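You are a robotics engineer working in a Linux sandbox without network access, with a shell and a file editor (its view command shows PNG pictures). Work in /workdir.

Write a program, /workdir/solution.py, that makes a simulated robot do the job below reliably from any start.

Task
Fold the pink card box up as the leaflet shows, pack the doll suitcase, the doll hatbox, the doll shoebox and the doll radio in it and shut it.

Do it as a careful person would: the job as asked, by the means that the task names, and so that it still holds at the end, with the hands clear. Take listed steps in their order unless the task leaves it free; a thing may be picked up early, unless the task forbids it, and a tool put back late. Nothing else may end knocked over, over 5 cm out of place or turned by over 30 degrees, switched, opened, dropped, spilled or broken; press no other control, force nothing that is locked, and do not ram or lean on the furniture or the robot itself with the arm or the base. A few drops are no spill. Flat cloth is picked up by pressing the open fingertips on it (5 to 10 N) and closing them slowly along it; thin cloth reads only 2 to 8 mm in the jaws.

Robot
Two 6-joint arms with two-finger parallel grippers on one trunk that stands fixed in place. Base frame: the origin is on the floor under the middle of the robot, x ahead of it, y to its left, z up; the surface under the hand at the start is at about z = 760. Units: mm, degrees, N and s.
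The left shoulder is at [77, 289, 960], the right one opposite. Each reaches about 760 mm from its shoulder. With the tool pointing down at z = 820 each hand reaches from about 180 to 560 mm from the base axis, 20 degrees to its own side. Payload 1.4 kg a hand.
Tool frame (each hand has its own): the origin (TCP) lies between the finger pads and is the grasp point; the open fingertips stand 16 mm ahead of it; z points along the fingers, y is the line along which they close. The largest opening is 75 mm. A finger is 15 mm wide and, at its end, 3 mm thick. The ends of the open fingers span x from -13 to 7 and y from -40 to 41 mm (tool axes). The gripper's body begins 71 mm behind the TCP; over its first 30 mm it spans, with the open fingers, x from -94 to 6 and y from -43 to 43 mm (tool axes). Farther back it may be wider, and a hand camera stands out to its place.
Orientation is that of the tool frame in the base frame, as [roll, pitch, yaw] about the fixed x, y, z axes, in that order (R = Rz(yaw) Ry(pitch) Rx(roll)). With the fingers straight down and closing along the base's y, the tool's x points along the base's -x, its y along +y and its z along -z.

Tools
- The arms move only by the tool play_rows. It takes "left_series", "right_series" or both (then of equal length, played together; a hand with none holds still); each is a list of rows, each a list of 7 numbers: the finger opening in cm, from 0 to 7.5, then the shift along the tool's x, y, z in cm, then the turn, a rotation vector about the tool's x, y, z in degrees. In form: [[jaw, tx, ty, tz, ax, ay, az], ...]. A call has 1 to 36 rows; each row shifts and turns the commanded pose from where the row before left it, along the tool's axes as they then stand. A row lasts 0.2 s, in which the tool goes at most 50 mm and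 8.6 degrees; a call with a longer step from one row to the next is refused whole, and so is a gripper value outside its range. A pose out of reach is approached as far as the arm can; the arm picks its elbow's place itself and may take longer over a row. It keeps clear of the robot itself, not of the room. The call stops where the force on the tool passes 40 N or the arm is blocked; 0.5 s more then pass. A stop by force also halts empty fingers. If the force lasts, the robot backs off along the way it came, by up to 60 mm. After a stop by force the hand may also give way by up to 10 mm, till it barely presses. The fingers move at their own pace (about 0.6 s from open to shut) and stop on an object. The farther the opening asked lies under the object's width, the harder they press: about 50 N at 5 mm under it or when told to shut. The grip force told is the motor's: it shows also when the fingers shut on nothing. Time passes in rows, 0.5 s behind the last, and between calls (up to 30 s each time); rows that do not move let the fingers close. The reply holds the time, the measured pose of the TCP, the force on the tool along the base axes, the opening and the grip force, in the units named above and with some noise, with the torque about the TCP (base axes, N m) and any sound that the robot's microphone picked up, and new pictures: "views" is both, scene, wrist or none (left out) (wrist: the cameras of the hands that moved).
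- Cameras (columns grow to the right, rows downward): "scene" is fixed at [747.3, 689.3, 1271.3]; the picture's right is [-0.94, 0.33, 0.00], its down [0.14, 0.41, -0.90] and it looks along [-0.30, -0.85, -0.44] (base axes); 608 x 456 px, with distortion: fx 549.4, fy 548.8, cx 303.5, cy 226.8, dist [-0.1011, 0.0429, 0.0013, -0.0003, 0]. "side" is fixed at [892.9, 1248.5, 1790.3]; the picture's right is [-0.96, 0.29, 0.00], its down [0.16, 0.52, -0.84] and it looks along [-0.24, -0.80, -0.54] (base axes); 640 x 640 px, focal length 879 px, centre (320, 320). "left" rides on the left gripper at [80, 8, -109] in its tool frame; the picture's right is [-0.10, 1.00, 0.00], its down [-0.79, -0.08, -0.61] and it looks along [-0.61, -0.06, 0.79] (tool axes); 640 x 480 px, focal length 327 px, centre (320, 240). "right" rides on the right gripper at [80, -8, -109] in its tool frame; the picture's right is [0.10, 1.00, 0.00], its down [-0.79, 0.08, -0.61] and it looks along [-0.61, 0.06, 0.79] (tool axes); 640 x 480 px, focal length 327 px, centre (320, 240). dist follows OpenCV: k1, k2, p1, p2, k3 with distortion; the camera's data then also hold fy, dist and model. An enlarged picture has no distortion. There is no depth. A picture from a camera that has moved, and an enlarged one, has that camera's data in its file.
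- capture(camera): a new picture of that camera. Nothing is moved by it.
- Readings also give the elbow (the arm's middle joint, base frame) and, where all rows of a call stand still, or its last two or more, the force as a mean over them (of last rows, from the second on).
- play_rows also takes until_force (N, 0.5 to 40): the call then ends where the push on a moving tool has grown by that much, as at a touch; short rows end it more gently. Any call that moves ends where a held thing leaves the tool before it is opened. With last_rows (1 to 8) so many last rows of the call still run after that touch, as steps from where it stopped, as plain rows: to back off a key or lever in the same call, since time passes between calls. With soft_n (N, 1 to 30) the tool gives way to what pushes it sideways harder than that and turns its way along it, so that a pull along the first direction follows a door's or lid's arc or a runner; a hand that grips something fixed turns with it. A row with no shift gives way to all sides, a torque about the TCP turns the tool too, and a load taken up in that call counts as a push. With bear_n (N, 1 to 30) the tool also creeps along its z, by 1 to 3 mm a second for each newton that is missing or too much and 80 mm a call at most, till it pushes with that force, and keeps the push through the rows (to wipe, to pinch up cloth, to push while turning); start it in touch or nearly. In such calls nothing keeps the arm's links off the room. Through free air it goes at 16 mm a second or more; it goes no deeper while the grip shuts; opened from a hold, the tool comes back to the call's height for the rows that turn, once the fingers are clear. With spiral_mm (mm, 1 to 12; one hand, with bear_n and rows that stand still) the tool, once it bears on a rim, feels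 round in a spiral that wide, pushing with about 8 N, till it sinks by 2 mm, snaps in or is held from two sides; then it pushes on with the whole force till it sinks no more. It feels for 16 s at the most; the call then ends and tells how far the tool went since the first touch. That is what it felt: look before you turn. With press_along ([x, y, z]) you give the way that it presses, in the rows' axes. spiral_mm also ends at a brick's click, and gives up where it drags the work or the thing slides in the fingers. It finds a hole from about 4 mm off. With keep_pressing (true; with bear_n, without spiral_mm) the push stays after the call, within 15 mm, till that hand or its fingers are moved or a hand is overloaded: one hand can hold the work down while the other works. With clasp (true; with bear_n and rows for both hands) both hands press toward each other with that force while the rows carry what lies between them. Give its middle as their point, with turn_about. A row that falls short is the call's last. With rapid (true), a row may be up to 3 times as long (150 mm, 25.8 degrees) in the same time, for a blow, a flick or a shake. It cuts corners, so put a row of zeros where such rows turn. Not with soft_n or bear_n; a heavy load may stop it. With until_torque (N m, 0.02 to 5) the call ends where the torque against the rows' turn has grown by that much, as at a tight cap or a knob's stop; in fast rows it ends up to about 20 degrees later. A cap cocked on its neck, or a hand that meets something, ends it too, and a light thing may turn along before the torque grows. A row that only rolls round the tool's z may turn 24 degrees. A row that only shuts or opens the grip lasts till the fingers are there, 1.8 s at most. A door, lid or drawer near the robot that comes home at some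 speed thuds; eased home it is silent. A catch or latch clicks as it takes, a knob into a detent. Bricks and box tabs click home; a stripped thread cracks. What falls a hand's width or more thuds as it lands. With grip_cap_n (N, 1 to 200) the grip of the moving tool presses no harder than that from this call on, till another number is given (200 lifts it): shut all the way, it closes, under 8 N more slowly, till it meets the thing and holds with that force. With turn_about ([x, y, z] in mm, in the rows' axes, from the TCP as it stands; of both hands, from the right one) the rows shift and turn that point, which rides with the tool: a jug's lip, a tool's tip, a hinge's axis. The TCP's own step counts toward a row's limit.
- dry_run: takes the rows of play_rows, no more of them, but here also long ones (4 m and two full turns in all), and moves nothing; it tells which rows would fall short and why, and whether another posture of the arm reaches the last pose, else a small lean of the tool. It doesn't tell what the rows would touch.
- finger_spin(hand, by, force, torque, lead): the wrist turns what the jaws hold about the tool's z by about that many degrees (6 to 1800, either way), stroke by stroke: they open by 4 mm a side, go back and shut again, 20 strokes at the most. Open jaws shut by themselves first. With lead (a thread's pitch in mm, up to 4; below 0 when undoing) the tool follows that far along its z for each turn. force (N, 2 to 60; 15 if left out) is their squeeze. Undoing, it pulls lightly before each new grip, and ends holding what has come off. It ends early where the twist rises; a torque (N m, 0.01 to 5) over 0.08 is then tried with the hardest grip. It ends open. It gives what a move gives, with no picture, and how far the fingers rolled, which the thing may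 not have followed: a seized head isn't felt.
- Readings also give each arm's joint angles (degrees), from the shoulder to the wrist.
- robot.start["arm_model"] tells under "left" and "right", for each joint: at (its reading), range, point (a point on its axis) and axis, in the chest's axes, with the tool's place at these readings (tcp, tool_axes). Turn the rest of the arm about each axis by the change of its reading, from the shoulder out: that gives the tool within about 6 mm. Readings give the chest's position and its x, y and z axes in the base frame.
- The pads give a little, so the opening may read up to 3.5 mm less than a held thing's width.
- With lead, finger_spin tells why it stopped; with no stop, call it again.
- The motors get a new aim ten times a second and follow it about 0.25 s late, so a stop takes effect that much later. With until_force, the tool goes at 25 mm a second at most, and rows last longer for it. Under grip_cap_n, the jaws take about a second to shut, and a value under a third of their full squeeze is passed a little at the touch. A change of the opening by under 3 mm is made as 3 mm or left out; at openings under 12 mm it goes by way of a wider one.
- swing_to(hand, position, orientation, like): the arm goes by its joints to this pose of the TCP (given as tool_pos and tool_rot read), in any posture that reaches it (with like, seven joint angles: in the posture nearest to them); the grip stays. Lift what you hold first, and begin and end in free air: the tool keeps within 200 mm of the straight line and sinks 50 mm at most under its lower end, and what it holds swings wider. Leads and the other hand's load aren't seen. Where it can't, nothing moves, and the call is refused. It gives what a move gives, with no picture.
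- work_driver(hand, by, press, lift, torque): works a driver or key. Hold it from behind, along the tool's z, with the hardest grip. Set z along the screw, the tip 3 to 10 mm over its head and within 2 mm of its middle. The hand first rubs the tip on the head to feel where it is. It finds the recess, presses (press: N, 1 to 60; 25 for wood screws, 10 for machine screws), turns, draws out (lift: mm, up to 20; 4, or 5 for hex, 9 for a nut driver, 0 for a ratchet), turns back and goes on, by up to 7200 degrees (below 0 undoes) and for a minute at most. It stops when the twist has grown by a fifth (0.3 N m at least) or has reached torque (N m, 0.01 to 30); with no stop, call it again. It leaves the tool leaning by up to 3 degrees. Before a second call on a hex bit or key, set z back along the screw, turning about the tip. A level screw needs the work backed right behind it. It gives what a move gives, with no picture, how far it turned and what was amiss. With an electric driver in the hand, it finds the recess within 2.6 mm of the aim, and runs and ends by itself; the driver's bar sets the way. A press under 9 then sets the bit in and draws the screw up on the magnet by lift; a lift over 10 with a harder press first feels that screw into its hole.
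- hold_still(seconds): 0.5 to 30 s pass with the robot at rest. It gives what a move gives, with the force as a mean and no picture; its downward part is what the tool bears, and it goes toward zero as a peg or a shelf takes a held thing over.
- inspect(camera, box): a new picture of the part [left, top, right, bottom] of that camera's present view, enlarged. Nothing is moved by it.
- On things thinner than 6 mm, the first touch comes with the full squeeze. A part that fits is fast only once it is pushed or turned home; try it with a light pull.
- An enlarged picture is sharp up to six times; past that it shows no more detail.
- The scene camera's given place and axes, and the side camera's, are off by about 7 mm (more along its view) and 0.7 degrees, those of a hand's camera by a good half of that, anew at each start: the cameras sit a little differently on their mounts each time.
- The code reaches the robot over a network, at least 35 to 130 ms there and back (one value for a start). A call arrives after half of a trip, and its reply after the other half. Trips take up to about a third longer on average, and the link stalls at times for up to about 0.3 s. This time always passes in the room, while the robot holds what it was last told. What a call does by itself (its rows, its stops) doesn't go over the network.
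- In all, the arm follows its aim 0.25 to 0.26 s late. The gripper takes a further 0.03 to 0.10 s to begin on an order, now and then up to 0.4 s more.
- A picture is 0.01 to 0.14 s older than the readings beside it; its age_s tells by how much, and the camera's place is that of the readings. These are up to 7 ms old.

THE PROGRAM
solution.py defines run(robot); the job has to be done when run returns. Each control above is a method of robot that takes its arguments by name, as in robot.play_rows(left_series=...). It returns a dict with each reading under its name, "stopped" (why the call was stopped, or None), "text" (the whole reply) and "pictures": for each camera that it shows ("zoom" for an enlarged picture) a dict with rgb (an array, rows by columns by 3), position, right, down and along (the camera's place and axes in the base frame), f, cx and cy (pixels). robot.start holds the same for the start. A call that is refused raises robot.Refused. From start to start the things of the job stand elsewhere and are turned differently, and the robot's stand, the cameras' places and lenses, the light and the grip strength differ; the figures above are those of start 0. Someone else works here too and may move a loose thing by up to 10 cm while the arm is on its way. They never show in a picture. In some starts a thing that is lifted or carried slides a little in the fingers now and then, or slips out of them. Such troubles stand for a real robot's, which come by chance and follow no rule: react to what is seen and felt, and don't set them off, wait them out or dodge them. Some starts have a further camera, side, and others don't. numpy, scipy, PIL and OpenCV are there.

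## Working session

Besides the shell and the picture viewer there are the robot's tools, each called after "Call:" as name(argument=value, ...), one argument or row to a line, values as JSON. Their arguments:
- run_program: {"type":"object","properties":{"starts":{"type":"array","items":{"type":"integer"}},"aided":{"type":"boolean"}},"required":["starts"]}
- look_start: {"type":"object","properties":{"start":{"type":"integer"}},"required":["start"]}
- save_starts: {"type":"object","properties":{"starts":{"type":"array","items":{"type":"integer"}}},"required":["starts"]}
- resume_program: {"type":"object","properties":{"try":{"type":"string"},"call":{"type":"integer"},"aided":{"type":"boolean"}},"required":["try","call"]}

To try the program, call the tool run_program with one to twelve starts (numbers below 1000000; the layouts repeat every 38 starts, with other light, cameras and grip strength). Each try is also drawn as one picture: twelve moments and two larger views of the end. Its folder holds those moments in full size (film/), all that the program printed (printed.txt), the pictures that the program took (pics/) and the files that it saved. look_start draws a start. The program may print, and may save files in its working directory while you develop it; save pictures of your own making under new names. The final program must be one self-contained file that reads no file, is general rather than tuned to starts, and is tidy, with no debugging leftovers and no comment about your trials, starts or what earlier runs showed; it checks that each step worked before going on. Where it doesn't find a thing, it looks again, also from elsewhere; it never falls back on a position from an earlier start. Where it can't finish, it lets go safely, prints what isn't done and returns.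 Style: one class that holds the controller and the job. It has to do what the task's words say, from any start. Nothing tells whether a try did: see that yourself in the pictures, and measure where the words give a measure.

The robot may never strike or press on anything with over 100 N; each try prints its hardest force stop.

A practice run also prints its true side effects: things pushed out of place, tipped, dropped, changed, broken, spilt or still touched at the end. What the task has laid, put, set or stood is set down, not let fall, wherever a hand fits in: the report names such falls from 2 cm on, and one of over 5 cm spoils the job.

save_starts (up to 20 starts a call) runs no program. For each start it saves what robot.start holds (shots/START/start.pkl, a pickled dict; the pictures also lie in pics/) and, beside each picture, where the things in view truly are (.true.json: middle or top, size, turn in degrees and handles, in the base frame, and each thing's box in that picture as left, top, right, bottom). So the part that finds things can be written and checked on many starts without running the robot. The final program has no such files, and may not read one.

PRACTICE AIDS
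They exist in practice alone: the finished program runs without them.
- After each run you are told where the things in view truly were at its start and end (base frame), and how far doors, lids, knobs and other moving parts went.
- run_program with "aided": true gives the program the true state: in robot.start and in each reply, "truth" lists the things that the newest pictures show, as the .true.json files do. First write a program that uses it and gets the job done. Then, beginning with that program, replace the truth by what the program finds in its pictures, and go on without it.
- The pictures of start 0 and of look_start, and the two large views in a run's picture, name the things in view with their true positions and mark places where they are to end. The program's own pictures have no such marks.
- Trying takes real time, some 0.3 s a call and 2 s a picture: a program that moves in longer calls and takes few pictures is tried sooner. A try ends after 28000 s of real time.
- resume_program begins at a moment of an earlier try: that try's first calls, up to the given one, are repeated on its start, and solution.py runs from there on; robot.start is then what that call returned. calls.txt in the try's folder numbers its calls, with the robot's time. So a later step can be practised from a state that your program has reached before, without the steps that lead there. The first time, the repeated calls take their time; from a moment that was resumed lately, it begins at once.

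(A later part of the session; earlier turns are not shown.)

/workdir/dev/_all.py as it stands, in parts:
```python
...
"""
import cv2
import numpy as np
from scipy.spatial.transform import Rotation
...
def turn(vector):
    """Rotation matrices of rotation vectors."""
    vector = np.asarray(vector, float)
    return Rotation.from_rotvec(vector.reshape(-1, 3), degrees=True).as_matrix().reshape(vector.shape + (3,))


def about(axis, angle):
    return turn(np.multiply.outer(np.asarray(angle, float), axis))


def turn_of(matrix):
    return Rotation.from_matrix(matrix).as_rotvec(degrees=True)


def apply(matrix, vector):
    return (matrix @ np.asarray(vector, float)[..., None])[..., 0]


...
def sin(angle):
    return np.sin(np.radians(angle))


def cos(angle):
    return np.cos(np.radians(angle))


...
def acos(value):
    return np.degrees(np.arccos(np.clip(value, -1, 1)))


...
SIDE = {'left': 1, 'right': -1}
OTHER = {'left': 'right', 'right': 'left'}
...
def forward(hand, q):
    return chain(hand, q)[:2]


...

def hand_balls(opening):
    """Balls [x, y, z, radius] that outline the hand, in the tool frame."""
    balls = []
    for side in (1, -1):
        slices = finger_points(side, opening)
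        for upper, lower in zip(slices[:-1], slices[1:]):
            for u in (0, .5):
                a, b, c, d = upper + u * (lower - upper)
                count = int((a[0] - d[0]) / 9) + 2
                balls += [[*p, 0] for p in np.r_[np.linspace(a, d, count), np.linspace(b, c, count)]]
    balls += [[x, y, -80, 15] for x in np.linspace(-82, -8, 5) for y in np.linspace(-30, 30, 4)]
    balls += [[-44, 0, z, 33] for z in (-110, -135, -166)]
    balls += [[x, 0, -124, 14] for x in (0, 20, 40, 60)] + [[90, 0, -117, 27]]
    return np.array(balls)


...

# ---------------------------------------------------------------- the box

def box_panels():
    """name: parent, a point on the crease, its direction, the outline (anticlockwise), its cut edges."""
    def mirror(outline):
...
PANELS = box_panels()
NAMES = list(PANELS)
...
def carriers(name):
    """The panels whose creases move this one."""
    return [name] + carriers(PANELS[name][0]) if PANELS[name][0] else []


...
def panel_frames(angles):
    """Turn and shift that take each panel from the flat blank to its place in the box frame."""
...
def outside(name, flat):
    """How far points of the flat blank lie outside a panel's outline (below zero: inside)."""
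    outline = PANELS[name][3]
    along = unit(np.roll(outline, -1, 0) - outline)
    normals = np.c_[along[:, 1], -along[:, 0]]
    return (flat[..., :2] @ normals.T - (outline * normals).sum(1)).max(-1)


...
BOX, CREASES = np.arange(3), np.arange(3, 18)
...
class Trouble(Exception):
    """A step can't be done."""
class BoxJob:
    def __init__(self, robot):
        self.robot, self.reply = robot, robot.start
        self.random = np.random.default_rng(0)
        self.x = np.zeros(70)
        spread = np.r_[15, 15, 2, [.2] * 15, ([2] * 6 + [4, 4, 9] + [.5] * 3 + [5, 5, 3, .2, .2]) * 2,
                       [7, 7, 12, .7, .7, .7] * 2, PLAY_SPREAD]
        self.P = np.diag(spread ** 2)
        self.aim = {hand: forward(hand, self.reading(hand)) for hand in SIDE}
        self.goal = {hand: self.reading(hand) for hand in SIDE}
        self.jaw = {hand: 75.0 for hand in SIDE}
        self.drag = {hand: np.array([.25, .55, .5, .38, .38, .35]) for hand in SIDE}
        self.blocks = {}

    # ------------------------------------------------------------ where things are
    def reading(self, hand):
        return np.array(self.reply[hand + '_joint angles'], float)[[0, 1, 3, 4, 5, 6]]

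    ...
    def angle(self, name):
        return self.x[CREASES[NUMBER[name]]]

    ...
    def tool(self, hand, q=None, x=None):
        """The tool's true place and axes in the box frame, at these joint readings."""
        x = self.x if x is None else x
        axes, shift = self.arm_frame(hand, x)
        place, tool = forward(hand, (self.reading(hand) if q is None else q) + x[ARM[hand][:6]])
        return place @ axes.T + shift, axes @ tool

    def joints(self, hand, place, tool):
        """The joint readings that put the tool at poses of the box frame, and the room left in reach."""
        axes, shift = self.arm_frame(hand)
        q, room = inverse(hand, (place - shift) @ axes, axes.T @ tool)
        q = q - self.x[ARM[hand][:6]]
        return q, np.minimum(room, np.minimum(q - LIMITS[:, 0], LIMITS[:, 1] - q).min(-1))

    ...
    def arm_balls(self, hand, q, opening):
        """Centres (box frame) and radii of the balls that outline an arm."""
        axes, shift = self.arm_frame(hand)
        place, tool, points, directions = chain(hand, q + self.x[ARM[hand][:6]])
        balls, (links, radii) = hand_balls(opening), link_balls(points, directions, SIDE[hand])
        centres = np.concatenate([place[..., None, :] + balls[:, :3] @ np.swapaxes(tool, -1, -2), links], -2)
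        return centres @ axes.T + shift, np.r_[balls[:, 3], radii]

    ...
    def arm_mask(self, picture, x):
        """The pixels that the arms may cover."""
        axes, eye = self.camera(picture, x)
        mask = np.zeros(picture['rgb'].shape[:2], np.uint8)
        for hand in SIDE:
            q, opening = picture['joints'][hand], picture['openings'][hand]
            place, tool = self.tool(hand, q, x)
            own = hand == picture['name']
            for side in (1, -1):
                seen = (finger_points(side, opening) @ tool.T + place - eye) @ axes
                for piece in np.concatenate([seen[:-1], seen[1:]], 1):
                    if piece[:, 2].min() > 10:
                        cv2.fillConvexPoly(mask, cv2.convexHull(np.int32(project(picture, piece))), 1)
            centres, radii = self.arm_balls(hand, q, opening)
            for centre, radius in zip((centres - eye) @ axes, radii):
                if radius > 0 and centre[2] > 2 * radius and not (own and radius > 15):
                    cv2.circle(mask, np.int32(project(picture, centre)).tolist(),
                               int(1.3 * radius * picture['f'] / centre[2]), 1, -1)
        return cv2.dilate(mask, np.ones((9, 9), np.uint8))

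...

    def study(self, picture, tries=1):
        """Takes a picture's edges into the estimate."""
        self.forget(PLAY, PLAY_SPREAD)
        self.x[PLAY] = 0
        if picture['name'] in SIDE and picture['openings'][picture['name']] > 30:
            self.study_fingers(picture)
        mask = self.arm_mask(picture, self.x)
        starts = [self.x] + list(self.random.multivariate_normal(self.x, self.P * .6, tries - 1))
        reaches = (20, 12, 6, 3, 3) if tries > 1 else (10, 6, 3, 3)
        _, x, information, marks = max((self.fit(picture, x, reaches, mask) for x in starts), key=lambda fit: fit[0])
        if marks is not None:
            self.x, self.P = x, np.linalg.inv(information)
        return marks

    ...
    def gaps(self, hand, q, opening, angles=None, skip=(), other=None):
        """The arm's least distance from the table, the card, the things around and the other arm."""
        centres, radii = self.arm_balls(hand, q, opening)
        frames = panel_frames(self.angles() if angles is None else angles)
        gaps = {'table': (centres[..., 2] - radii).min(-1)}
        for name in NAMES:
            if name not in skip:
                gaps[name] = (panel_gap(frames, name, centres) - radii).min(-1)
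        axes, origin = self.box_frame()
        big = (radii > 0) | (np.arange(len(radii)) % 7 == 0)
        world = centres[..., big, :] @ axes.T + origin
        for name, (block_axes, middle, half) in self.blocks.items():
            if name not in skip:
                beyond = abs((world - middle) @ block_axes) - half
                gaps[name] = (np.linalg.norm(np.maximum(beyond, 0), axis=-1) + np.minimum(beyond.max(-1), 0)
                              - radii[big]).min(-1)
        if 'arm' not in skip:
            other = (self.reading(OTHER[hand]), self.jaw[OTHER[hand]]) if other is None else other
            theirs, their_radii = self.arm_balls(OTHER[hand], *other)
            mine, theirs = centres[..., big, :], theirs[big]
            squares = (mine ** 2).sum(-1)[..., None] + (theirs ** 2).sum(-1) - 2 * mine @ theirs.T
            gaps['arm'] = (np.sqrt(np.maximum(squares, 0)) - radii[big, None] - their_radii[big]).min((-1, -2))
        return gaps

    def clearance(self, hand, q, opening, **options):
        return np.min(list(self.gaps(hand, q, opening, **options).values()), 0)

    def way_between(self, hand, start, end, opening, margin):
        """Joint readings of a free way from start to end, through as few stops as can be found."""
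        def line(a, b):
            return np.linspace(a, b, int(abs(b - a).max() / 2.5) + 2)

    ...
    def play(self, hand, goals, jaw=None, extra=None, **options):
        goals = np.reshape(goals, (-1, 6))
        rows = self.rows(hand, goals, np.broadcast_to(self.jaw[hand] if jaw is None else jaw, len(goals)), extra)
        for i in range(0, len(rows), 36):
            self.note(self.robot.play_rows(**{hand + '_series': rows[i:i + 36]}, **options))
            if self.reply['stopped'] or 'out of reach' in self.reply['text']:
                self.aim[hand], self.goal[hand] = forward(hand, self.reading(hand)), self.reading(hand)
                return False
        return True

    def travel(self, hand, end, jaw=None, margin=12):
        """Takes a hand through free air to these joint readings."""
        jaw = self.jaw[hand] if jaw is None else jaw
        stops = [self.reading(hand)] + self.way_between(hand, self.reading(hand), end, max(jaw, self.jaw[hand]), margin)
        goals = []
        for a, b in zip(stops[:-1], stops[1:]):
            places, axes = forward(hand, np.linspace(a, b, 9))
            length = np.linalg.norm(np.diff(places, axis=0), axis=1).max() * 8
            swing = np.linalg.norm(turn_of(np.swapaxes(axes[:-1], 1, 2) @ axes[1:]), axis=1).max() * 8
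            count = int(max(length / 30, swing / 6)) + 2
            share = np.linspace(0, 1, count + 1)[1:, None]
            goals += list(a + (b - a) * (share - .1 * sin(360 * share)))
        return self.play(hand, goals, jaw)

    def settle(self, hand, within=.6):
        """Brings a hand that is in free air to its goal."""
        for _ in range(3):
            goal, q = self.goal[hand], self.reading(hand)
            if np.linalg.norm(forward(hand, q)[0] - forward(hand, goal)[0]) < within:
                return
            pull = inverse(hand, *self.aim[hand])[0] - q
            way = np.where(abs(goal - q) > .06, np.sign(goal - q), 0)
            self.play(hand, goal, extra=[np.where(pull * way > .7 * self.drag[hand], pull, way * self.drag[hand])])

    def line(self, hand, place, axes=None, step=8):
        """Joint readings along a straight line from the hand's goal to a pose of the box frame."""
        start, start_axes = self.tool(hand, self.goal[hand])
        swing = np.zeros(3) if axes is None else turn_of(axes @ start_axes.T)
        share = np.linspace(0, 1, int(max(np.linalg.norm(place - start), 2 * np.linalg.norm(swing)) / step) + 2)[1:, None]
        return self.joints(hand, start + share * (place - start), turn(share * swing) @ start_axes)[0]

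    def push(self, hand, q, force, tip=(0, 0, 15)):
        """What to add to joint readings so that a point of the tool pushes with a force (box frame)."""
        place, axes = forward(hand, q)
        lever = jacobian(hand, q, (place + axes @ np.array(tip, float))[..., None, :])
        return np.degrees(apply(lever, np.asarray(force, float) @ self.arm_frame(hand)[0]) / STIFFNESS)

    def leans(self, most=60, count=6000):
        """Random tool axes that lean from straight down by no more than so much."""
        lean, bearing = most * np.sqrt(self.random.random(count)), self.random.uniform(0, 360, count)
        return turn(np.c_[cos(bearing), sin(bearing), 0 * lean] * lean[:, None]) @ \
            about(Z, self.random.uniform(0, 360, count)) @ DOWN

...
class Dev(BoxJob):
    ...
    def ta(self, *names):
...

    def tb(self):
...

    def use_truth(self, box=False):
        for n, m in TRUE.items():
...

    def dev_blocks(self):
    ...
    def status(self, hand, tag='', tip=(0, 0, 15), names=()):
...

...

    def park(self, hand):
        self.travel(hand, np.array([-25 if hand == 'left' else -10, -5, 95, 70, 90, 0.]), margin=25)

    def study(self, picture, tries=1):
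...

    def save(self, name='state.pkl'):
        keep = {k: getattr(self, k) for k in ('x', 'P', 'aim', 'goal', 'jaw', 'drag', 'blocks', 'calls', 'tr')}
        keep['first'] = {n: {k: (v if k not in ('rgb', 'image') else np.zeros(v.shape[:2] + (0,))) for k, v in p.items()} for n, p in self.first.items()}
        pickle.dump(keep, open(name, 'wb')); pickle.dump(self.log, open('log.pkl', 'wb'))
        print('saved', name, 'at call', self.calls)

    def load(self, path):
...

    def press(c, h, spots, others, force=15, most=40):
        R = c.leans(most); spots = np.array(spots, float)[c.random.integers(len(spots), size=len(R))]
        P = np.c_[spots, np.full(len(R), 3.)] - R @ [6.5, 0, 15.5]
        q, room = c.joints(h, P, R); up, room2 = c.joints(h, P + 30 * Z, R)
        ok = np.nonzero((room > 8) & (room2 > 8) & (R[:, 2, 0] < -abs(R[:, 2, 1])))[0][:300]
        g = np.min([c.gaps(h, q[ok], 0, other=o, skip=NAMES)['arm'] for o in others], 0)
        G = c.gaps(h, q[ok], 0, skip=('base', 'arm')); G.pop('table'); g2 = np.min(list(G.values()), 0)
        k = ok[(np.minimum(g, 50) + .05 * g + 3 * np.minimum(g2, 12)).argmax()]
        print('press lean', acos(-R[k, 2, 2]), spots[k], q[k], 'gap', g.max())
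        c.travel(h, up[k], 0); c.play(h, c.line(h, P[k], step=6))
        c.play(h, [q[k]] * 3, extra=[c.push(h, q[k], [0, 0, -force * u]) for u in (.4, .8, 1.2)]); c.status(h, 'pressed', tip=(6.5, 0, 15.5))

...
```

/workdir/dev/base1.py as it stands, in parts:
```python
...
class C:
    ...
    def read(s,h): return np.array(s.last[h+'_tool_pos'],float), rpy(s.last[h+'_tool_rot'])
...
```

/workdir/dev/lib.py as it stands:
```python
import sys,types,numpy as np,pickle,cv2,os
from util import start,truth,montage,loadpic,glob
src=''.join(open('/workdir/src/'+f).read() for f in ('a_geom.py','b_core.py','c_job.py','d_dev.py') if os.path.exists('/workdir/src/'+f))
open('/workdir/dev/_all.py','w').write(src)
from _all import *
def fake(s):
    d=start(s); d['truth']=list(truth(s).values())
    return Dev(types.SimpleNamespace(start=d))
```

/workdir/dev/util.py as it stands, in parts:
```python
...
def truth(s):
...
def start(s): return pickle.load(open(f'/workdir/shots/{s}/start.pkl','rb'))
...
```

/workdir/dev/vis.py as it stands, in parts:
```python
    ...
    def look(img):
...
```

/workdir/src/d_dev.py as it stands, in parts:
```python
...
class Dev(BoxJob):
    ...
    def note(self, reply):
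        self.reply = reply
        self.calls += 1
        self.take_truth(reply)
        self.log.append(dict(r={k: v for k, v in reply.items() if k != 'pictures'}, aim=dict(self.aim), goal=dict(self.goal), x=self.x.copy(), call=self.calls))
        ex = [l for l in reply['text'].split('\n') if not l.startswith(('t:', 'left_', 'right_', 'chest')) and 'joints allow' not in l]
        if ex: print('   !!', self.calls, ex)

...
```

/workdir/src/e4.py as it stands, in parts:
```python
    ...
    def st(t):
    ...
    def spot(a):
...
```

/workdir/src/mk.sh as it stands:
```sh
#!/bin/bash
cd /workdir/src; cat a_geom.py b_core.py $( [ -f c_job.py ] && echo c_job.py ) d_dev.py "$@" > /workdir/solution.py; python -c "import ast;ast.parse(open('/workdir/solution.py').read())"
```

View /workdir/m1.png

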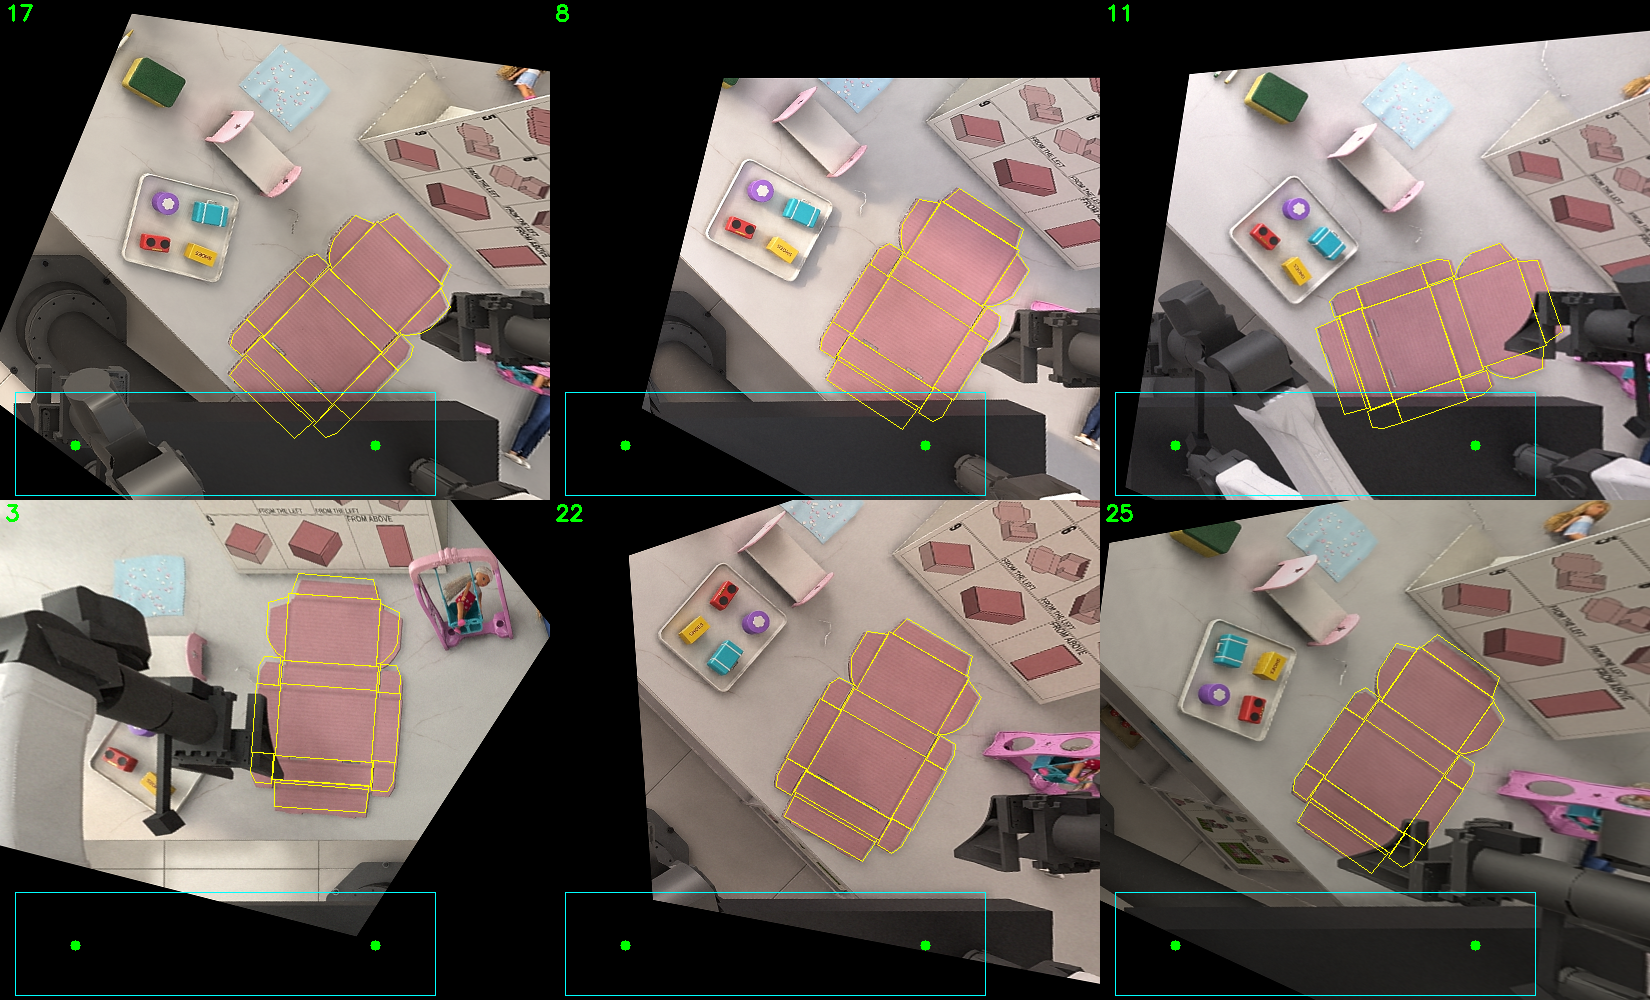

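```bash
cd /workdir
cd src; python - <<'E'
s=open('a_geom.py').read()
s=s.replace("import cv2\n","from functools import lru_cache\nfrom types import SimpleNamespace\n\nimport cv2\n")
s=s.replace("def hand_balls(opening):","@lru_cache(64)\ndef hand_balls(opening):")
s=s.replace('''

# ---------------------------------------------------------------- the box
''','''

def foremost(axes, direction, depth=99.):
    """The point of a finger's pad that lies farthest in a direction, among those near its lowest point."""
    x, z = [6.5, 6.5, -5, -13, -22, -39], [-20, 15.5, 15.5, 8, 0, -13]
    share = np.linspace(0, 5, 61)
    outline = np.c_[np.interp(share, range(6), x), 0 * share, np.interp(share, range(6), z)]
    placed = outline @ np.swapaxes(axes, -1, -2)
    near = placed[..., 2] <= placed[..., 2].min(-1, keepdims=True) + depth
    return outline[np.where(near, placed @ direction, -np.inf).argmax(-1)]


# How far each ball of an arm may be off when the fingertips are where they should be.
LOOSE = np.r_[np.clip(.06 * (15.5 - hand_balls(0)[:, 2]), 0, 8), [8] * 13]


# ---------------------------------------------------------------- the box
''')
open('a_geom.py','w').write(s)
s=open('b_core.py').read()
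s=s.replace('''        centres, radii = self.arm_balls(hand, q, opening)
        frames = panel_frames(self.angles() if angles is None else angles)
''','''        centres, radii = self.arm_balls(hand, q, opening)
        big, radii = (radii > 0) | (np.arange(len(radii)) % 7 == 0), radii + LOOSE
        frames = panel_frames(self.angles() if angles is None else angles)
''').replace('''        big = (radii > 0) | (np.arange(len(radii)) % 7 == 0)
        world''','''        world''')
a=s.index("            theirs, their_radii = self.arm_balls(OTHER"); b=s.index("    def clearance")
s=s[:a]+'''            gaps['arm'] = self.apart(hand, q, opening, *other)
        return gaps

    def apart(self, hand, q, opening, other_q, other_opening):
        """The least distance between the arms."""
        (mine, radii), (theirs, _) = self.arm_balls(hand, q, opening), self.arm_balls(OTHER[hand], other_q, other_opening)
        big = (radii > 0) | (np.arange(len(radii)) % 9 == 0)
        mine, theirs, radii = np.float32(mine[..., big, :]), np.float32(theirs[..., big, :]), np.float32(radii + LOOSE)[big]
        squares = (mine ** 2).sum(-1)[..., None] + (theirs ** 2).sum(-1)[..., None, :] - 2 * mine @ np.swapaxes(theirs, -1, -2)
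        return (np.sqrt(np.maximum(squares, 0)) - radii[:, None] - radii).min((-1, -2))

'''+s[b:]
s=s.replace("balls, (links, radii) = hand_balls(opening)","balls, (links, radii) = hand_balls(round(opening))")
s=s.replace("        self.blocks = {}\n","        self.force = {hand: np.zeros(3) for hand in SIDE}\n        self.blocks, self.hold = {}, None\n")
s=s.replace("def travel(self, hand, end, jaw=None, margin=12)","def travel(self, hand, end, jaw=None, margin=10)")
a=s.index("    def settle("); b=s.index("    def line(")
s=s[:a]+s[b:]
s=s.replace('''    def leans(self''','''    def follow(self, hand, places, axes=None, jaws=None, forces=0., tip=(0, 0, 15), step=4, **options):
        """Leads the tool through poses of the box frame, while a point of it pushes with these forces."""
        places = np.reshape(places, (-1, 3))
        last = (*self.tool(hand, self.goal[hand]), self.jaw[hand], self.force[hand])
        keys = zip(places, np.broadcast_to(last[1] if axes is None else axes, (len(places), 3, 3)),
                   np.broadcast_to(last[2] if jaws is None else jaws, len(places)), np.broadcast_to(forces, places.shape))
        path = []
        for key in keys:
            swing = turn_of(key[1] @ last[1].T)
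            length = max(np.linalg.norm(key[0] - last[0]), 1.5 * np.linalg.norm(swing), abs(key[2] - last[2]) / 2)
            for u in np.linspace(0, 1, int(max(length / step, np.linalg.norm(key[3] - last[3]) / 4)) + 2)[1:]:
                path.append([turn(u * swing) @ last[1] if i == 1 else last[i] + u * (key[i] - last[i]) for i in range(4)])
            last = key
        places, axes, jaws, forces = map(np.array, zip(*path))
        goals, self.force[hand] = self.joints(hand, places, axes)[0], forces[-1]
        return self.play(hand, goals, jaws, self.push(hand, goals, forces, tip), **options)

    def leans(self''')
s=s.replace("self.aim[hand], self.goal[hand] = forward(hand, self.reading(hand)), self.reading(hand)\n","self.aim[hand], self.goal[hand] = forward(hand, self.reading(hand)), self.reading(hand)\n                self.force[hand] = np.zeros(3)\n")
open('b_core.py','w').write(s)
s=open('d_dev.py').read()
s=s[:s.index("    def press(c")]
a=s.index("    def park("); b=s.index("    def study(")
s=s[:a]+s[b:]
s=s.replace("'calls', 'tr')","'calls', 'tr', 'force', 'hold')")
s+='''    def look(self, *names):
        self.use_truth(); t = self.tb()
        if hasattr(self, 'tb0'): self.x[BOX] += np.where(abs(t - self.tb0) > 1.5, t - self.tb0, 0); self.tb0 = np.where(abs(t - self.tb0) > 1.5, t, self.tb0)
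        else: self.tb0 = t
        print('   look', self.ta(), 'box', t)

    def follow(self, hand, places, axes=None, jaws=None, forces=0., tip=(0, 0, 15), step=4, **options):
        import inspect
        r = super().follow(hand, places, axes, jaws, forces, tip, step, **options)
        self.status(hand, hand[0] + ' ' + inspect.stack()[1].function, tip)
        return r

    def arrange(self, move, *a, **k):
        t = time.time(); r = super().arrange(move, *a, **k); h, m = r
        print('   arranged', h, 'q', self.joints(h, m.places[1], m.axes[1])[0], f'lean {acos(-m.axes[1][2, 2]):.0f}', 'at', m.places[1], 'hold', self.hold and (self.hold.spot, round(acos(-self.hold.axes[2, 2]))), f'{time.time() - t:.0f}s')
        return r
'''
s=s.replace("def study(self, picture, tries=1):\n        t = time.time(); m","def study(self, picture, tries=1):\n        t = time.time(); m")
s=s.replace("'tr', 'force', 'hold')}","'tr', 'force', 'hold', 'tb0') if hasattr(self, k)}")
open('d_dev.py','w').write(s)
E
cat > c_job.py <<'E'

    # ------------------------------------------------------------ choosing poses

    def options(self, hand, move, count):
        """The best of a move's variants that this hand can do: their numbers, joint readings and merits."""
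        q, room = self.joints(hand, move.places, move.axes)
        room = room.min(1)
        merit = move.merit + .3 * np.minimum(room, 18)
        keep = np.argsort(self.random.normal(size=len(room)) * 2 - merit)
        keep = keep[room[keep] > 5][:4 * count]
        for k, (jaw, angles) in enumerate(zip(move.jaws, move.angles)):
            if len(keep):
                gaps = self.gaps(hand, q[keep, k], jaw, angles, skip=('arm', *move.skip))
                slack = np.min([gap for name, gap in gaps.items() if name not in move.touch], 0)
                merit[keep] = np.minimum(merit[keep], move.merit[keep] + .3 * np.minimum(room[keep], 18) + .5 * (slack - 8))
                keep = keep[(slack > 1.5) & (np.min(list(gaps.values()), 0) > -3)]
        keep = keep[np.argsort(-merit[keep])][:count]
        return keep, q[keep], merit[keep]

    def holds(self, hand, move, panels, near):
        """Ways for a hand to pin the box down with its shut fingers while the other does a move."""
        axes = self.leans(50, 4000)
        spots = np.c_[self.random.uniform([-97, -173], [97, 254], (len(axes), 2)), np.full(len(axes), 3.)]
        tips = foremost(axes, -Z) + np.outer(-2 * np.sign(axes[:, 2, 1]), Y)
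        merit = -.1 * acos(-axes[:, 2, 2]) - .02 * np.linalg.norm(spots[:, :2] - near, axis=1)
        if self.hold and self.hold.hand == hand:
            axes[0], spots[0], tips[0], merit[0] = self.hold.axes, self.hold.spot, self.hold.tip, 6
        on = np.min([outside(name, spots) for name in panels], 0) < -10
        angles = move.angles[::max(1, len(move.angles) // 4)]
        places = (spots - apply(axes, tips))[on, None] + np.outer([30] + [0] * len(angles), Z)
        return SimpleNamespace(places=places, axes=axes[on, None], jaws=[0] * (len(angles) + 1), angles=[self.angles(), *angles],
                               merit=merit[on], touch=('table', *panels), skip=(), spot=spots[on], tip=tips[on])

    def arrange(self, move, panels=(), near=(0, 0), press=0., hands=SIDE):
        """Chooses a hand and a variant for a move, pins the box with the other hand if panels are named for
        that, and brings the hand to the move's first pose."""
        move.axes = np.broadcast_to(move.axes, move.places.shape + (3,))
        choices = []
        for hand in hands:
            numbers, q, merit = self.options(hand, move, 24)
            if len(numbers) and panels:
                hold = self.holds(OTHER[hand], move, panels, near)
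                held, held_q, held_merit = self.options(OTHER[hand], hold, 60)
                if len(held):
                    apart = np.min([self.apart(hand, q[:, None, k], move.jaws[k], held_q[:, 1], 0)
                                    for k in range(0, len(move.jaws), 2)], 0)
                    both = np.where(apart > 5, merit[:, None] + held_merit + .2 * np.minimum(apart, 30), -np.inf)
                    i, j = np.unravel_index(both.argmax(), both.shape)
                    choices.append((both[i, j], hand, numbers[i], q[i], SimpleNamespace(
                        hand=OTHER[hand], axes=hold.axes[held[j], 0], spot=hold.spot[held[j]], tip=hold.tip[held[j]])))
            elif len(numbers):
                choices.append((merit[0], hand, numbers[0], q[0], None))
        merit, hand, number, q, hold = max(choices, key=lambda choice: choice[0], default=(-np.inf,) * 5)
        if merit == -np.inf:
            raise Trouble('no pose of the arms reaches the place')
        if hold:
            self.pin(hold, press)
        else:
            self.unpin()
            if self.apart(hand, q, 75, self.reading(OTHER[hand]), 75).min() < 25:
                self.park(OTHER[hand])
        self.travel(hand, q[0], move.jaws[0])
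        return hand, SimpleNamespace(jaws=np.array(move.jaws, float), **{
            name: value[number] for name, value in vars(move).items()
            if isinstance(value, np.ndarray) and len(value) == len(move.merit)})

    def park(self, hand):
        self.travel(hand, np.array([-25 if hand == 'left' else -10, -5, 95, 70, 90, 0.]), margin=20)

    def pin(self, hold, press):
        """Presses the box on the table with a force."""
        hand, place = hold.hand, hold.spot - hold.axes @ hold.tip
        if not (self.hold and self.hold.hand == hand and np.array_equal(self.hold.spot, hold.spot)):
            self.unpin()
            above = self.joints(hand, place + 30 * Z, hold.axes)[0]
            if self.apart(hand, above, 0, self.reading(OTHER[hand]), 75) < 40:
                self.park(OTHER[hand])
            self.travel(hand, above, 0)
            self.follow(hand, [place + 8 * Z, place - Z], hold.axes, forces=[0 * Z, -2 * Z], tip=hold.tip, step=6)
        self.hold = hold
        if np.linalg.norm(self.force[hand] - press) > 1:
            self.follow(hand, self.tool(hand, self.goal[hand])[0], forces=press, tip=hold.tip)

    def unpin(self):
        if self.hold:
            hand, place = self.hold.hand, self.tool(self.hold.hand, self.goal[self.hold.hand])[0]
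            self.follow(hand, [place, place + 35 * Z], tip=self.hold.tip, step=9)
            self.hold = None

    def stay(self, hand):
        """Takes the pose that a hand has got to as its goal, and gives its place."""
        self.goal[hand] = self.reading(hand)
        return self.tool(hand)[0]

    # ------------------------------------------------------------ folding

    def upright(self, across, lean, pitch=35, count=1500):
        """Tool axes whose fingers close along a level direction and lean toward it, and the finger on that side."""
        side = self.random.choice([-1., 1.], count)
        y = np.outer(side, across)
        pitches = self.random.uniform(-pitch, pitch, count)
        axes = about(np.cross(Z, across), self.random.uniform(*lean, count)) @ about(across, pitches) @ \
            np.stack([np.cross(y, -Z), y, 0 * y - Z], -1)
        return axes, side, -.1 * abs(pitches)

    def edge_stroke(self, name, length, along, angles, depths, jaw=30.):
        """A move in which the outer finger's pad follows the free edge of a panel that rises from the table."""
        _, point, axis, *_ = PANELS[name]
        out, angles = np.cross(Z, axis), np.array(angles, float)
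        axes, side, merit = self.upright(out, (4, 8))
        tip = foremost(axes, -Z) + np.outer(side * jaw / 2, Y)
        shift = self.random.uniform(*along, len(axes))
        radial, normal = (np.outer(f(angles), out) + np.outer(g(angles), Z) for f, g in ((cos, sin), (sin, lambda a: -cos(a))))
        path = point + 1.5 * normal + radial * np.where(angles < 82, length, length - 11)[:, None] \
            - np.outer(depths, Z + .1 * out)
        path = np.r_[[path[0] * [1, 1, 0] + 4 * out + 30 * Z, path[0] * [1, 1, 0] + 4 * out], path]
        places = path + (np.outer(shift, abs(axis)) - apply(axes, tip))[:, None]
        return SimpleNamespace(places=places, axes=axes[:, None], jaws=[jaw] * len(path), tip=tip,
                               angles=[self.angles()] * 2 + [self.angles(**{name: a}) for a in angles],
                               merit=merit - .03 * abs(shift - np.mean(along)), touch=('table', 'base'),
                               skip=[other for other in NAMES if name in carriers(other)])

    def break_crease(self, name, length, along, panels, near, force):
        """Lifts a panel that lies flat by the friction of a fingertip on its edge, so that it stays a little ajar."""
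        out, angles = np.cross(Z, PANELS[name][2]), [0, 9, 18, 27, 36]
        hand, move = self.arrange(self.edge_stroke(name, length, along, angles, [0] * 5), panels, near,
                                  .35 * force * out - min(28, 2.4 * force) * Z)
        self.follow(hand, move.places[1] - 1.5 * Z, move.axes[1], tip=move.tip)
        self.follow(hand, self.stay(hand), forces=-force * out - 2 * Z, tip=move.tip)
        arc = move.places[2:] - move.places[2] + self.stay(hand)
        self.follow(hand, arc[1:], forces=-force * out + 3 * Z, tip=move.tip)
        self.follow(hand, [arc[2], arc[1] + 6 * out], forces=[-.6 * force * out, 0 * Z], tip=move.tip)
        self.follow(hand, move.places[0], move.axes[0], step=9)

    def fold_over(self, name, length, along, panels, near, force, top):
        """Pushes a panel that is ajar up and over, and lets it come back."""
        out = np.cross(Z, PANELS[name][2])
        angles = np.r_[np.linspace(min(max(self.angle(name), 4), 60), 78, 6), np.linspace(90, top, 5)]
        depths = np.where(angles < 82, np.minimum(length * sin(angles), 7 + angles / 10), 0)
        move = self.edge_stroke(name, length, along, angles, depths)
        hand, move = self.arrange(move, panels, near, -min(28, 2.8 * force) * Z)
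        self.follow(hand, move.places[1] - Z, move.axes[1], tip=move.tip)
        forces = force * (np.outer(np.interp(angles, [0, 45, 80, 180], [-1, -1, -.5, -.3]), out)
                          + np.outer(np.interp(angles, [0, 15, 40, 90, 150], [0, .25, .25, 0, -.4]), Z))
        self.follow(hand, move.places[2:], forces=forces, tip=move.tip)
        self.follow(hand, [*move.places[-2:7:-1], move.places[6] + 6 * out, move.places[6] + 8 * out + 30 * Z], tip=move.tip, step=7)

    def fold_ear(self, name, gap):
        """Swings an ear in with one finger and pinches it toward its side until they are a gap apart."""
        wall = PANELS[name][0]
        out, ahead = np.cross(Z, PANELS[wall][2]), np.cross(Z, PANELS[name][2])
        axes, side, merit = self.upright(out, (-6, 6))
        lead, lowest = foremost(axes, -ahead, 18), foremost(axes, -Z)
        angles = np.array([0, 0, 25, 50, 75, 100, 125, 140, 152, 125, 125])
        inward, forward_ = 40 * sin(angles), 40 * cos(angles)
        jaws = np.array([75, 75, 75, 75, 75, 75, 62, 40, gap, 62, 62])
        pad = (np.array([125, 125, 104, 103, 101, 98, 96, 95, 95, 93, 93]) - inward)[:, None] * out + np.outer(68.3 + forward_, ahead)
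        middle = pad + np.outer(jaws / 2, out)
        middle[8] = (98 - gap / 2) * out + (68.3 + forward_[8]) * ahead
        heights = np.r_[70, [28] * 9, 70]
        places = middle + np.outer(heights, Z) - (apply(axes, lead) * [1, 1, 0] + apply(axes, lowest) * Z)[:, None]
        creases = [self.angles()] * 2 + [self.angles(**{wall: 90, name: a}) for a in angles[2:]]
        move = SimpleNamespace(places=places, axes=axes[:, None], jaws=jaws, angles=creases, merit=merit,
                               touch=(), skip=(name, wall))
        hand, move = self.arrange(move, ('base', 'front', 'back'), (0, 0), -12 * Z)
        self.follow(hand, move.places[1], move.axes[1], step=7)
        self.follow(hand, move.places[2:9], jaws=move.jaws[2:9], step=5)
        self.follow(hand, move.places[9:], jaws=move.jaws[9:], step=7)
E
cat > e5.py <<'E'


def run(robot):
    c = Dev(robot); c.load('/workdir/runs/011_start25/state.pkl'); c.dev_blocks()
    c.drag = {hand: np.array([.25, .55, .5, .38, .38, .35]) for hand in SIDE}; c.look()
    for name, s in (('sideR', 1), ('sideL', -1)):
        c.break_crease(name, 48.1, (-40, 40), ('base',), (40 * s, 0), 12); c.look()
        c.fold_over(name, 48.1, (-40, 40), ('base',), (40 * s, 0), 8, 144); c.look()
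    c.save('sides.pkl')
    for name in ('earR', 'earL'):
        c.fold_ear(name, 20); c.look()
    c.save('end.pkl')
E
cat > ../dev/off.py <<'E'
"""offline dry run: ideal robot, no physics"""
from lib import *
import _all,sys
class Ideal:
    def __init__(s,st):
        s.start=st; s.q={h:np.array(st[h+'_joint angles'])[[0,1,3,4,5,6]] for h in SIDE}; s.aim={h:forward(h,s.q[h]) for h in SIDE}; s.w={h:75. for h in SIDE}; s.n=0
    def play_rows(s,left_series=None,right_series=None,**k):
        r={'stopped':None,'text':''}; s.n+=1
        for h,rows in (('left',left_series),('right',right_series)):
            for row in rows or []:
                p,R=s.aim[h]; s.aim[h]=(p+R@np.array(row[1:4])*10,R@turn(row[4:])); s.w[h]=row[0]*10
            s.q[h]=s.c.goal[h]
            r[h+'_joint angles']=np.insert(s.q[h],2,0); r[h+'_grip_width']=s.w[h]; r[h+'_contact_force']=[0,0,0]
        return r
def ideal(s):
    d=start(s); d['truth']=list(truth(s).values()); r=Ideal(d); c=Dev(r); r.c=c
    c.x[BOX]=c.tb(); c.dev_blocks(); c.status=lambda *a,**k:None
    return c
def setang(c,**k): c.x[CREASES]=c.angles(**k)
E
cd ../dev; cat > t32.py <<'E'
from off import *
c=ideal(25)
for name, s in (('sideR', 1), ('sideL', -1)):
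    c.break_crease(name, 48.1, (-40, 40), ('base',), (40 * s, 0), 12); setang(c,**{name:8})
    c.fold_over(name, 48.1, (-40, 40), ('base',), (40 * s, 0), 8, 144); setang(c,**{name:75})
for name in ('earR', 'earL','rearR','rearL'):
    c.fold_ear(name, 20); setang(c,**{name:85})
print(c.robot.n)
E
time python t32.py
```

```text
Traceback (most recent call last):
  File "/workdir/dev/t32.py", line 1, in <module>
    from off import *
  File "/workdir/dev/off.py", line 2, in <module>
    from lib import *
  File "/workdir/dev/lib.py", line 5, in <module>
    from _all import *
  File "/workdir/dev/_all.py", line 686
    def free(a, b):
                   ^
IndentationError: unindent does not match any outer indentation level

real	0m0.181s
user	0m0.181s
sys	0m0.058s
```

```bash
cd /workdir/src; grep -n "    def " b_core.py | sed -n 25,60p; wc -l b_core.py
```

```text
254:    def forget(self, which, spread):
258:    def doubt(self, which, spread):
263:    def gaps(self, hand, q, opening, angles=None, skip=(), other=None):
284:    def apart(self, hand, q, opening, other_q, other_opening):
292:    def clearance(self, hand, q, opening, **options):
295:    def way_between(self, hand, start, end, opening, margin):
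297:        def line(a, b):
300:        def free(a, b):
327:    def note(self, reply):
330:    def rows(self, hand, goals, jaws, extra=None):
345:    def play(self, hand, goals, jaw=None, extra=None, **options):
356:    def travel(self, hand, end, jaw=None, margin=10):
370:    def line(a, b):
373:        def free(a, b):
400:    def note(self, reply):
403:    def rows(self, hand, goals, jaws, extra=None):
418:    def play(self, hand, goals, jaw=None, extra=None, **options):
429:    def travel(self, hand, end, jaw=None, margin=10):
443:    def settle(self, hand, within=.6):
453:    def line(self, hand, place, axes=None, step=8):
460:    def push(self, hand, q, force, tip=(0, 0, 15)):
466:    def follow(self, hand, places, axes=None, jaws=None, forces=0., tip=(0, 0, 15), step=4, **options):
483:    def leans(self, most=60, count=6000):
491:    def calibrate(self, hand, count=5):
509 b_core.py
```

```bash
cd /workdir/src; sed -i 370,452d b_core.py; sed -n 364,374p b_core.py; cd ../dev; time python t32.py
```

```text
            swing = np.linalg.norm(turn_of(np.swapaxes(axes[:-1], 1, 2) @ axes[1:]), axis=1).max() * 8
            count = int(max(length / 30, swing / 6)) + 2
            share = np.linspace(0, 1, count + 1)[1:, None]
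            goals += list(a + (b - a) * (share - .1 * sin(360 * share)))
        return self.play(hand, goals, jaw)

    def line(self, hand, place, axes=None, step=8):
        """Joint readings along a straight line from the hand's goal to a pose of the box frame."""
        start, start_axes = self.tool(hand, self.goal[hand])
        swing = np.zeros(3) if axes is None else turn_of(axes @ start_axes.T)
        share = np.linspace(0, 1, int(max(np.linalg.norm(place - start), 2 * np.linalg.norm(swing)) / step) + 2)[1:, None]
   !! 1 ['']
   !! 2 ['']
   !! 3 ['']
   !! 4 ['']
   !! 5 ['']
   arranged right q [  6.2  22.3 129.6  24.9  86.4  41.3] lean 5 at [135.    4.2  16.7] hold (array([-59.6, -33.7,   3. ]), 6) 2s
   !! 6 ['']
   !! 7 ['']
   !! 8 ['']
   !! 9 ['']
   !! 10 ['']
   !! 11 ['']
   !! 12 ['']
   !! 13 ['']
   !! 14 ['']
   !! 15 ['']
   arranged right q [  4.   22.  130.   22.5  84.9  39.3] lean 8 at [134.8  15.3  17.4] hold (array([-59.6, -59.7,   3. ]), 14) 2s
   !! 16 ['']
   !! 17 ['']
   !! 18 ['']
   !! 19 ['']
   !! 20 ['']
   !! 21 ['']
   !! 22 ['']
   !! 23 ['']
   !! 24 ['']
   arranged left q [34.5 64.4 51.6 50.8 83.7  1. ] lean 15 at [-135.5    0.4   18.1] hold (array([-8.2, 10.5,  3. ]), 16) 3s
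   !! 25 ['']
   !! 26 ['']
   !! 27 ['']
   !! 28 ['']
   !! 29 ['']
   !! 30 ['']
   !! 31 ['']
   !! 32 ['']
   !! 33 ['']
   !! 34 ['']
   arranged left q [34.8 63.9 52.6 50.2 84.4  1.1] lean 15 at [-134.4   -0.6   18. ] hold (array([48.9, 42.7,  3. ]), 24) 3s
   !! 35 ['']
   !! 36 ['']
   !! 37 ['']
   !! 38 ['']
   !! 39 ['']
   !! 40 ['']
   !! 41 ['']
   !! 42 ['']
   arranged right q [ 35.    2.  146.2  34.4  96.9  69.9] lean 7 at [ 162.6 -129.5   44. ] hold (array([-22.5, -45. ,   3. ]), 26) 2s
   !! 43 ['']
   !! 44 ['']
   !! 45 ['']
   !! 46 ['']
   !! 47 ['']
   !! 48 ['']
   !! 49 ['']
   !! 50 ['']
   !! 51 ['']
   arranged left q [35.6 41.3 89.3 47.2 95.8  0.3] lean 6 at [-162.7 -131.7   43.7] hold (array([25.1, 21.2,  3. ]), 21) 3s
   !! 52 ['']
   !! 53 ['']
   !! 54 ['']
   !! 55 ['']
   !! 56 ['']
   !! 57 ['']
   !! 58 ['']
   !! 59 ['']
   !! 60 ['']
   arranged right q [ -8.2  31.9 105.7  40.7  86.6  26.8] lean 4 at [163.5 114.8  43.5] hold (array([-22.2, -43.3,   3. ]), 16) 1s
   !! 61 ['']
   !! 62 ['']
   !! 63 ['']Traceback (most recent call last):
  File "/workdir/dev/t32.py", line 7, in <module>
    c.fold_ear(name, 20); setang(c,**{name:85})
    ~~~~~~~~~~^^^^^^^^^^
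  File "/workdir/dev/_all.py", line 904, in fold_ear
    hand, move = self.arrange(move, ('base', 'front', 'back'), (0, 0), -12 * Z)
                 ~~~~~~~~~~~~^^^^^^^^^^^^^^^^^^^^^^^^^^^^^^^^^^^^^^^^^^^^^^^^^^
  File "/workdir/dev/_all.py", line 1008, in arrange
    t = time.time(); r = super().arrange(move, *a, **k); h, m = r
                         ~~~~~~~~~~~~~~~^^^^^^^^^^^^^^^
  File "/workdir/dev/_all.py", line 794, in arrange
    raise Trouble('no pose of the arms reaches the place')
_all.Trouble: no pose of the arms reaches the place

real	0m16.827s
user	0m15.603s
sys	0m1.296s
```

```bash
cd /workdir/src; sed -i "s/if not l.startswith(('t:'/if l and not l.startswith(('t:'/" d_dev.py; ./mk.sh e5.py
```

```text
(no output)
```

Call:
resume_program(
  try="011_start25",
  call=30,
  aided=true,
)

```text
start 25: the program ran to its end; ended at 241 s after 52 calls; force stops 0; side effects: gift is still touched; picture: runs/022_start25/film.png
truly, at the start (base frame, mm): pink card box middle [397.0, -119.0, 761.0], turned -125.0 degrees; doll suitcase middle [655.0, 205.0, 773.0], turned 163.0 degrees; pink card box inside top [399.0, -120.0, 763.0], turned -125.0 degrees; doll hatbox middle [569.0, 235.0, 773.0], turned 159.0 degrees; doll shoebox middle [624.0, 125.0, 773.0], turned 152.0 degrees; doll radio middle [539.0, 158.0, 772.0], turned 165.0 degrees; pink card box inner wall middle [275.0, -32.0, 761.0], turned to 0.0 degrees (shut 90.0, open 0.0); pink card box wall top middle [297.0, -48.0, 761.0], turned to -0.0 degrees (shut 90.0, open 0.0); pink card box front wall middle [319.0, -64.0, 761.0], turned to -0.0 degrees (shut 90.0, open 0.0); pink card box right front ear middle [248.0, -161.0, 761.0], turned to -0.0 degrees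 (shut 90.0, open 0.0); pink card box right side middle [328.0, -217.0, 761.0], turned to 0.0 degrees (shut 90.0, open 0.0); pink card box left front ear middle [387.0, 36.0, 761.0], turned to -0.0 degrees (shut 90.0, open 0.0); pink card box left side middle [467.0, -20.0, 761.0], turned to 0.0 degrees (shut 90.0, open 0.0); pink card box back wall middle [476.0, -174.0, 761.0], turned to -0.0 degrees (shut 90.0, open 0.0); pink card box right back ear middle [406.0, -272.0, 761.0], turned to 0.0 degrees (shut 90.0, open 0.0); small white tray middle [597.0, 180.0, 765.0], turned 159.0 degrees
truly, at the end (base frame, mm): pink card box middle [413.0, -114.0, 761.0], turned -117.0 degrees; doll suitcase middle [655.0, 205.0, 773.0], turned 163.0 degrees; pink card box inside top [415.0, -114.0, 763.0], turned -117.0 degrees; doll hatbox middle [569.0, 235.0, 773.0], turned 159.0 degrees; doll shoebox middle [624.0, 125.0, 773.0], turned 152.0 degrees; doll radio middle [539.0, 158.0, 772.0], turned 165.0 degrees; pink card box right side middle [366.0, -208.0, 784.0], turned to 69.3 degrees (shut 90.0, open 0.0); pink card box back wall middle [499.0, -156.0, 761.0], turned to 0.0 degrees (shut 90.0, open 0.0); pink card box left front ear middle [380.0, 37.0, 766.0], turned to 1.3 degrees (shut 90.0, open 0.0); pink card box right back ear middle [451.0, -250.0, 784.0], turned to -1.2 degrees (shut 90.0, open 0.0); pink card box left side middle [467.0, -6.0, 766.0], turned to 10.0 degrees (shut 90.0, open 0.0); pink card box front wall middle [328.0, -71.0, 762.0], turned to 1.0 degrees (shut 90.0, open 0.0); pink card box right front ear middle [286.0, -156.0, 788.0], turned to 22.1 degrees (shut 90.0, open 0.0); pink card box wall top middle [303.0, -59.0, 762.0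], turned to 0.2 degrees (shut 90.0, open 0.0); pink card box inner wall middle [279.0, -47.0, 763.0], turned to -0.0 degrees (shut 90.0, open 0.0); pink card box lid middle [580.0, -197.0, 762.0], turned to 0.0 degrees (shut 90.0, open 0.0)
truly, parts that move: pink card box inner wall turns from 90 (shut) to 0 (open) degrees: 0 at the start, 0 to 0 on the way, -0 at the end; pink card box wall top turns from 90 (shut) to 0 (open) degrees: -0 at the start, -0 to 0.2 on the way, 0.2 at the end; pink card box front wall turns from 90 (shut) to 0 (open) degrees: -0 at the start, -0 to 1 on the way, 1 at the end; pink card box right front ear turns from 90 (shut) to 0 (open) degrees: -0 at the start, -1.5 to 22.1 on the way, 22.1 at the end; pink card box right side turns from 90 (shut) to 0 (open) degrees: 0 at the start, 0 to 135.2 on the way, 69.3 at the end; pink card box left front ear turns from 90 (shut) to 0 (open) degrees: -0 at the start, -0 to 1.4 on the way, 1.3 at the end; pink card box left side turns from 90 (shut) to 0 (open) degrees: 0 at the start, 0 to 12.5 on the way, 10 at the end; pink card box back wall turns from 90 (shut) to 0 (open) degrees: -0 at the start, -0 to -0 on the way, 0 at the end
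0.1 sideR=69 sideL=4 box [ 398. -118. -125.]
 65 l fold_over tip [-48.8 -11.   15.4] err [18.5 -6.4 -9.1] F [0.6 1.3 1.1] w 30.1 sideR=69 sideL=10 box [ 398. -118. -125.]
 66 l fold_over tip [-126.3   -5.1   58. ] err [-1.  -0.5 -2.8] F [ 0.9 -1.2  0.2] w 30.1 sideR=69 sideL=10 box [ 398. -118. -125.]
   look sideR=69 sideL=10 box [ 398. -118. -125.]
saved sides.pkl at call 66
 67 r unpin tip [42.1 -3.5 36.8] err [ 2.3 -0.3 -0.2] F [ 1.6 -0.1 -1.1] w 0.0 sideR=69 sideL=10 box [ 398. -118. -125.]
 69 l pin tip [-75.9 -60.6   1.5] err [-0.8  0.  -0.5] F [ 0.3 -0.5  3.6] w 0.0 sideR=69 sideL=10 box [ 398. -118. -125.]
 70 l pin tip [-76.9 -60.6   0. ] err [-1.7  0.  -2. ] F [ 0.  -2.7 10.5] w 0.0 sideR=69 sideL=10 box [ 398. -118. -125.]
   arranged right q [ 33.6   4.5 144.1  36.5  95.4  68. ] lean 8 at [ 162.6 -129.5   44. ] hold (array([-75.2, -60.6,   3. ]), 9) 19s
   !! 72 ["right hand out of reach, approached as far as the arm can: row 5 (row 5: the arm would meet the robot's body; short by 6.0 mm and 0.0 degrees)"]
 72 r fold_ear tip [ 166.2 -128.    48.7] err [ 0. -0.  0.] F [-0.1 -0.8  0.9] w 75.1 sideR=69 sideL=10 box [ 398. -118. -125.]
 73 r fold_ear tip [139.7 -89.1  36.7] err [ 50.1 -36.2   7.6] F [ 7.3 -6.   7.4] w 19.3 sideR=49 sideL=10 earR=2 box [ 412. -114. -117.]
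 74 r fold_ear tip [ 95.3 -67.8  69.5] err [ 2.5 -2.6 -1.6] F [-0.2 -0.3 -1.2] w 61.7 sideR=69 sideL=10 earR=22 box [ 413. -114. -117.]
   look sideR=69 sideL=10 earR=22 box [ 413. -114. -117.]
 75 l unpin tip [-73.7 -63.6  33.2] err [-2.6 -2.  -3.8] F [ 1.1  2.6 -1.1] w 0.0 sideR=69 sideL=10 earR=22 box [ 413. -114. -117.]
 77 r pin tip [41.  21.5  2.3] err [ 4.9 -3.4  0.3] F [ 2.1 -2.1  6.4] w 0.0 sideR=69 sideL=10 earR=22 box [ 413. -114. -117.]
 78 r pin tip [42.  21.3  1.1] err [ 5.9 -3.6 -0.9] F [ 2.1 -0.5 14.9] w 0.0 sideR=69 sideL=10 earR=22 box [ 413. -114. -117.]
   arranged left q [34.9 38.3 94.  44.3 92.8  8.1] lean 6 at [-162.6 -130.2   43.8] hold (array([36.1, 24.9,  3. ]), 18) 20s
 80 l fold_ear tip [-164.2 -128.8   29. ] err [-0.2  0.5  0.1] F [-0.1  0.3  0.7] w 75.1 sideR=69 sideL=10 earR=22 box [ 413. -114. -117.]
 81 l fold_ear tip [-91.1 -54.5  31.3] err [-1.6 -0.6  2.4] F [-1.5 -3.5 -0.7] w 19.8 sideR=69 sideL=10 earR=22 box [ 413. -114. -117.]
 82 l fold_ear tip [-93.3 -67.2  67.9] err [-0.6 -0.9 -3. ] F [ 0.4  0.5 -0.8] w 62.3 sideR=69 sideL=10 earR=22 box [ 413. -114. -117.]
   look sideR=69 sideL=10 earR=22 box [ 413. -114. -117.]
saved end.pkl at call 82
```

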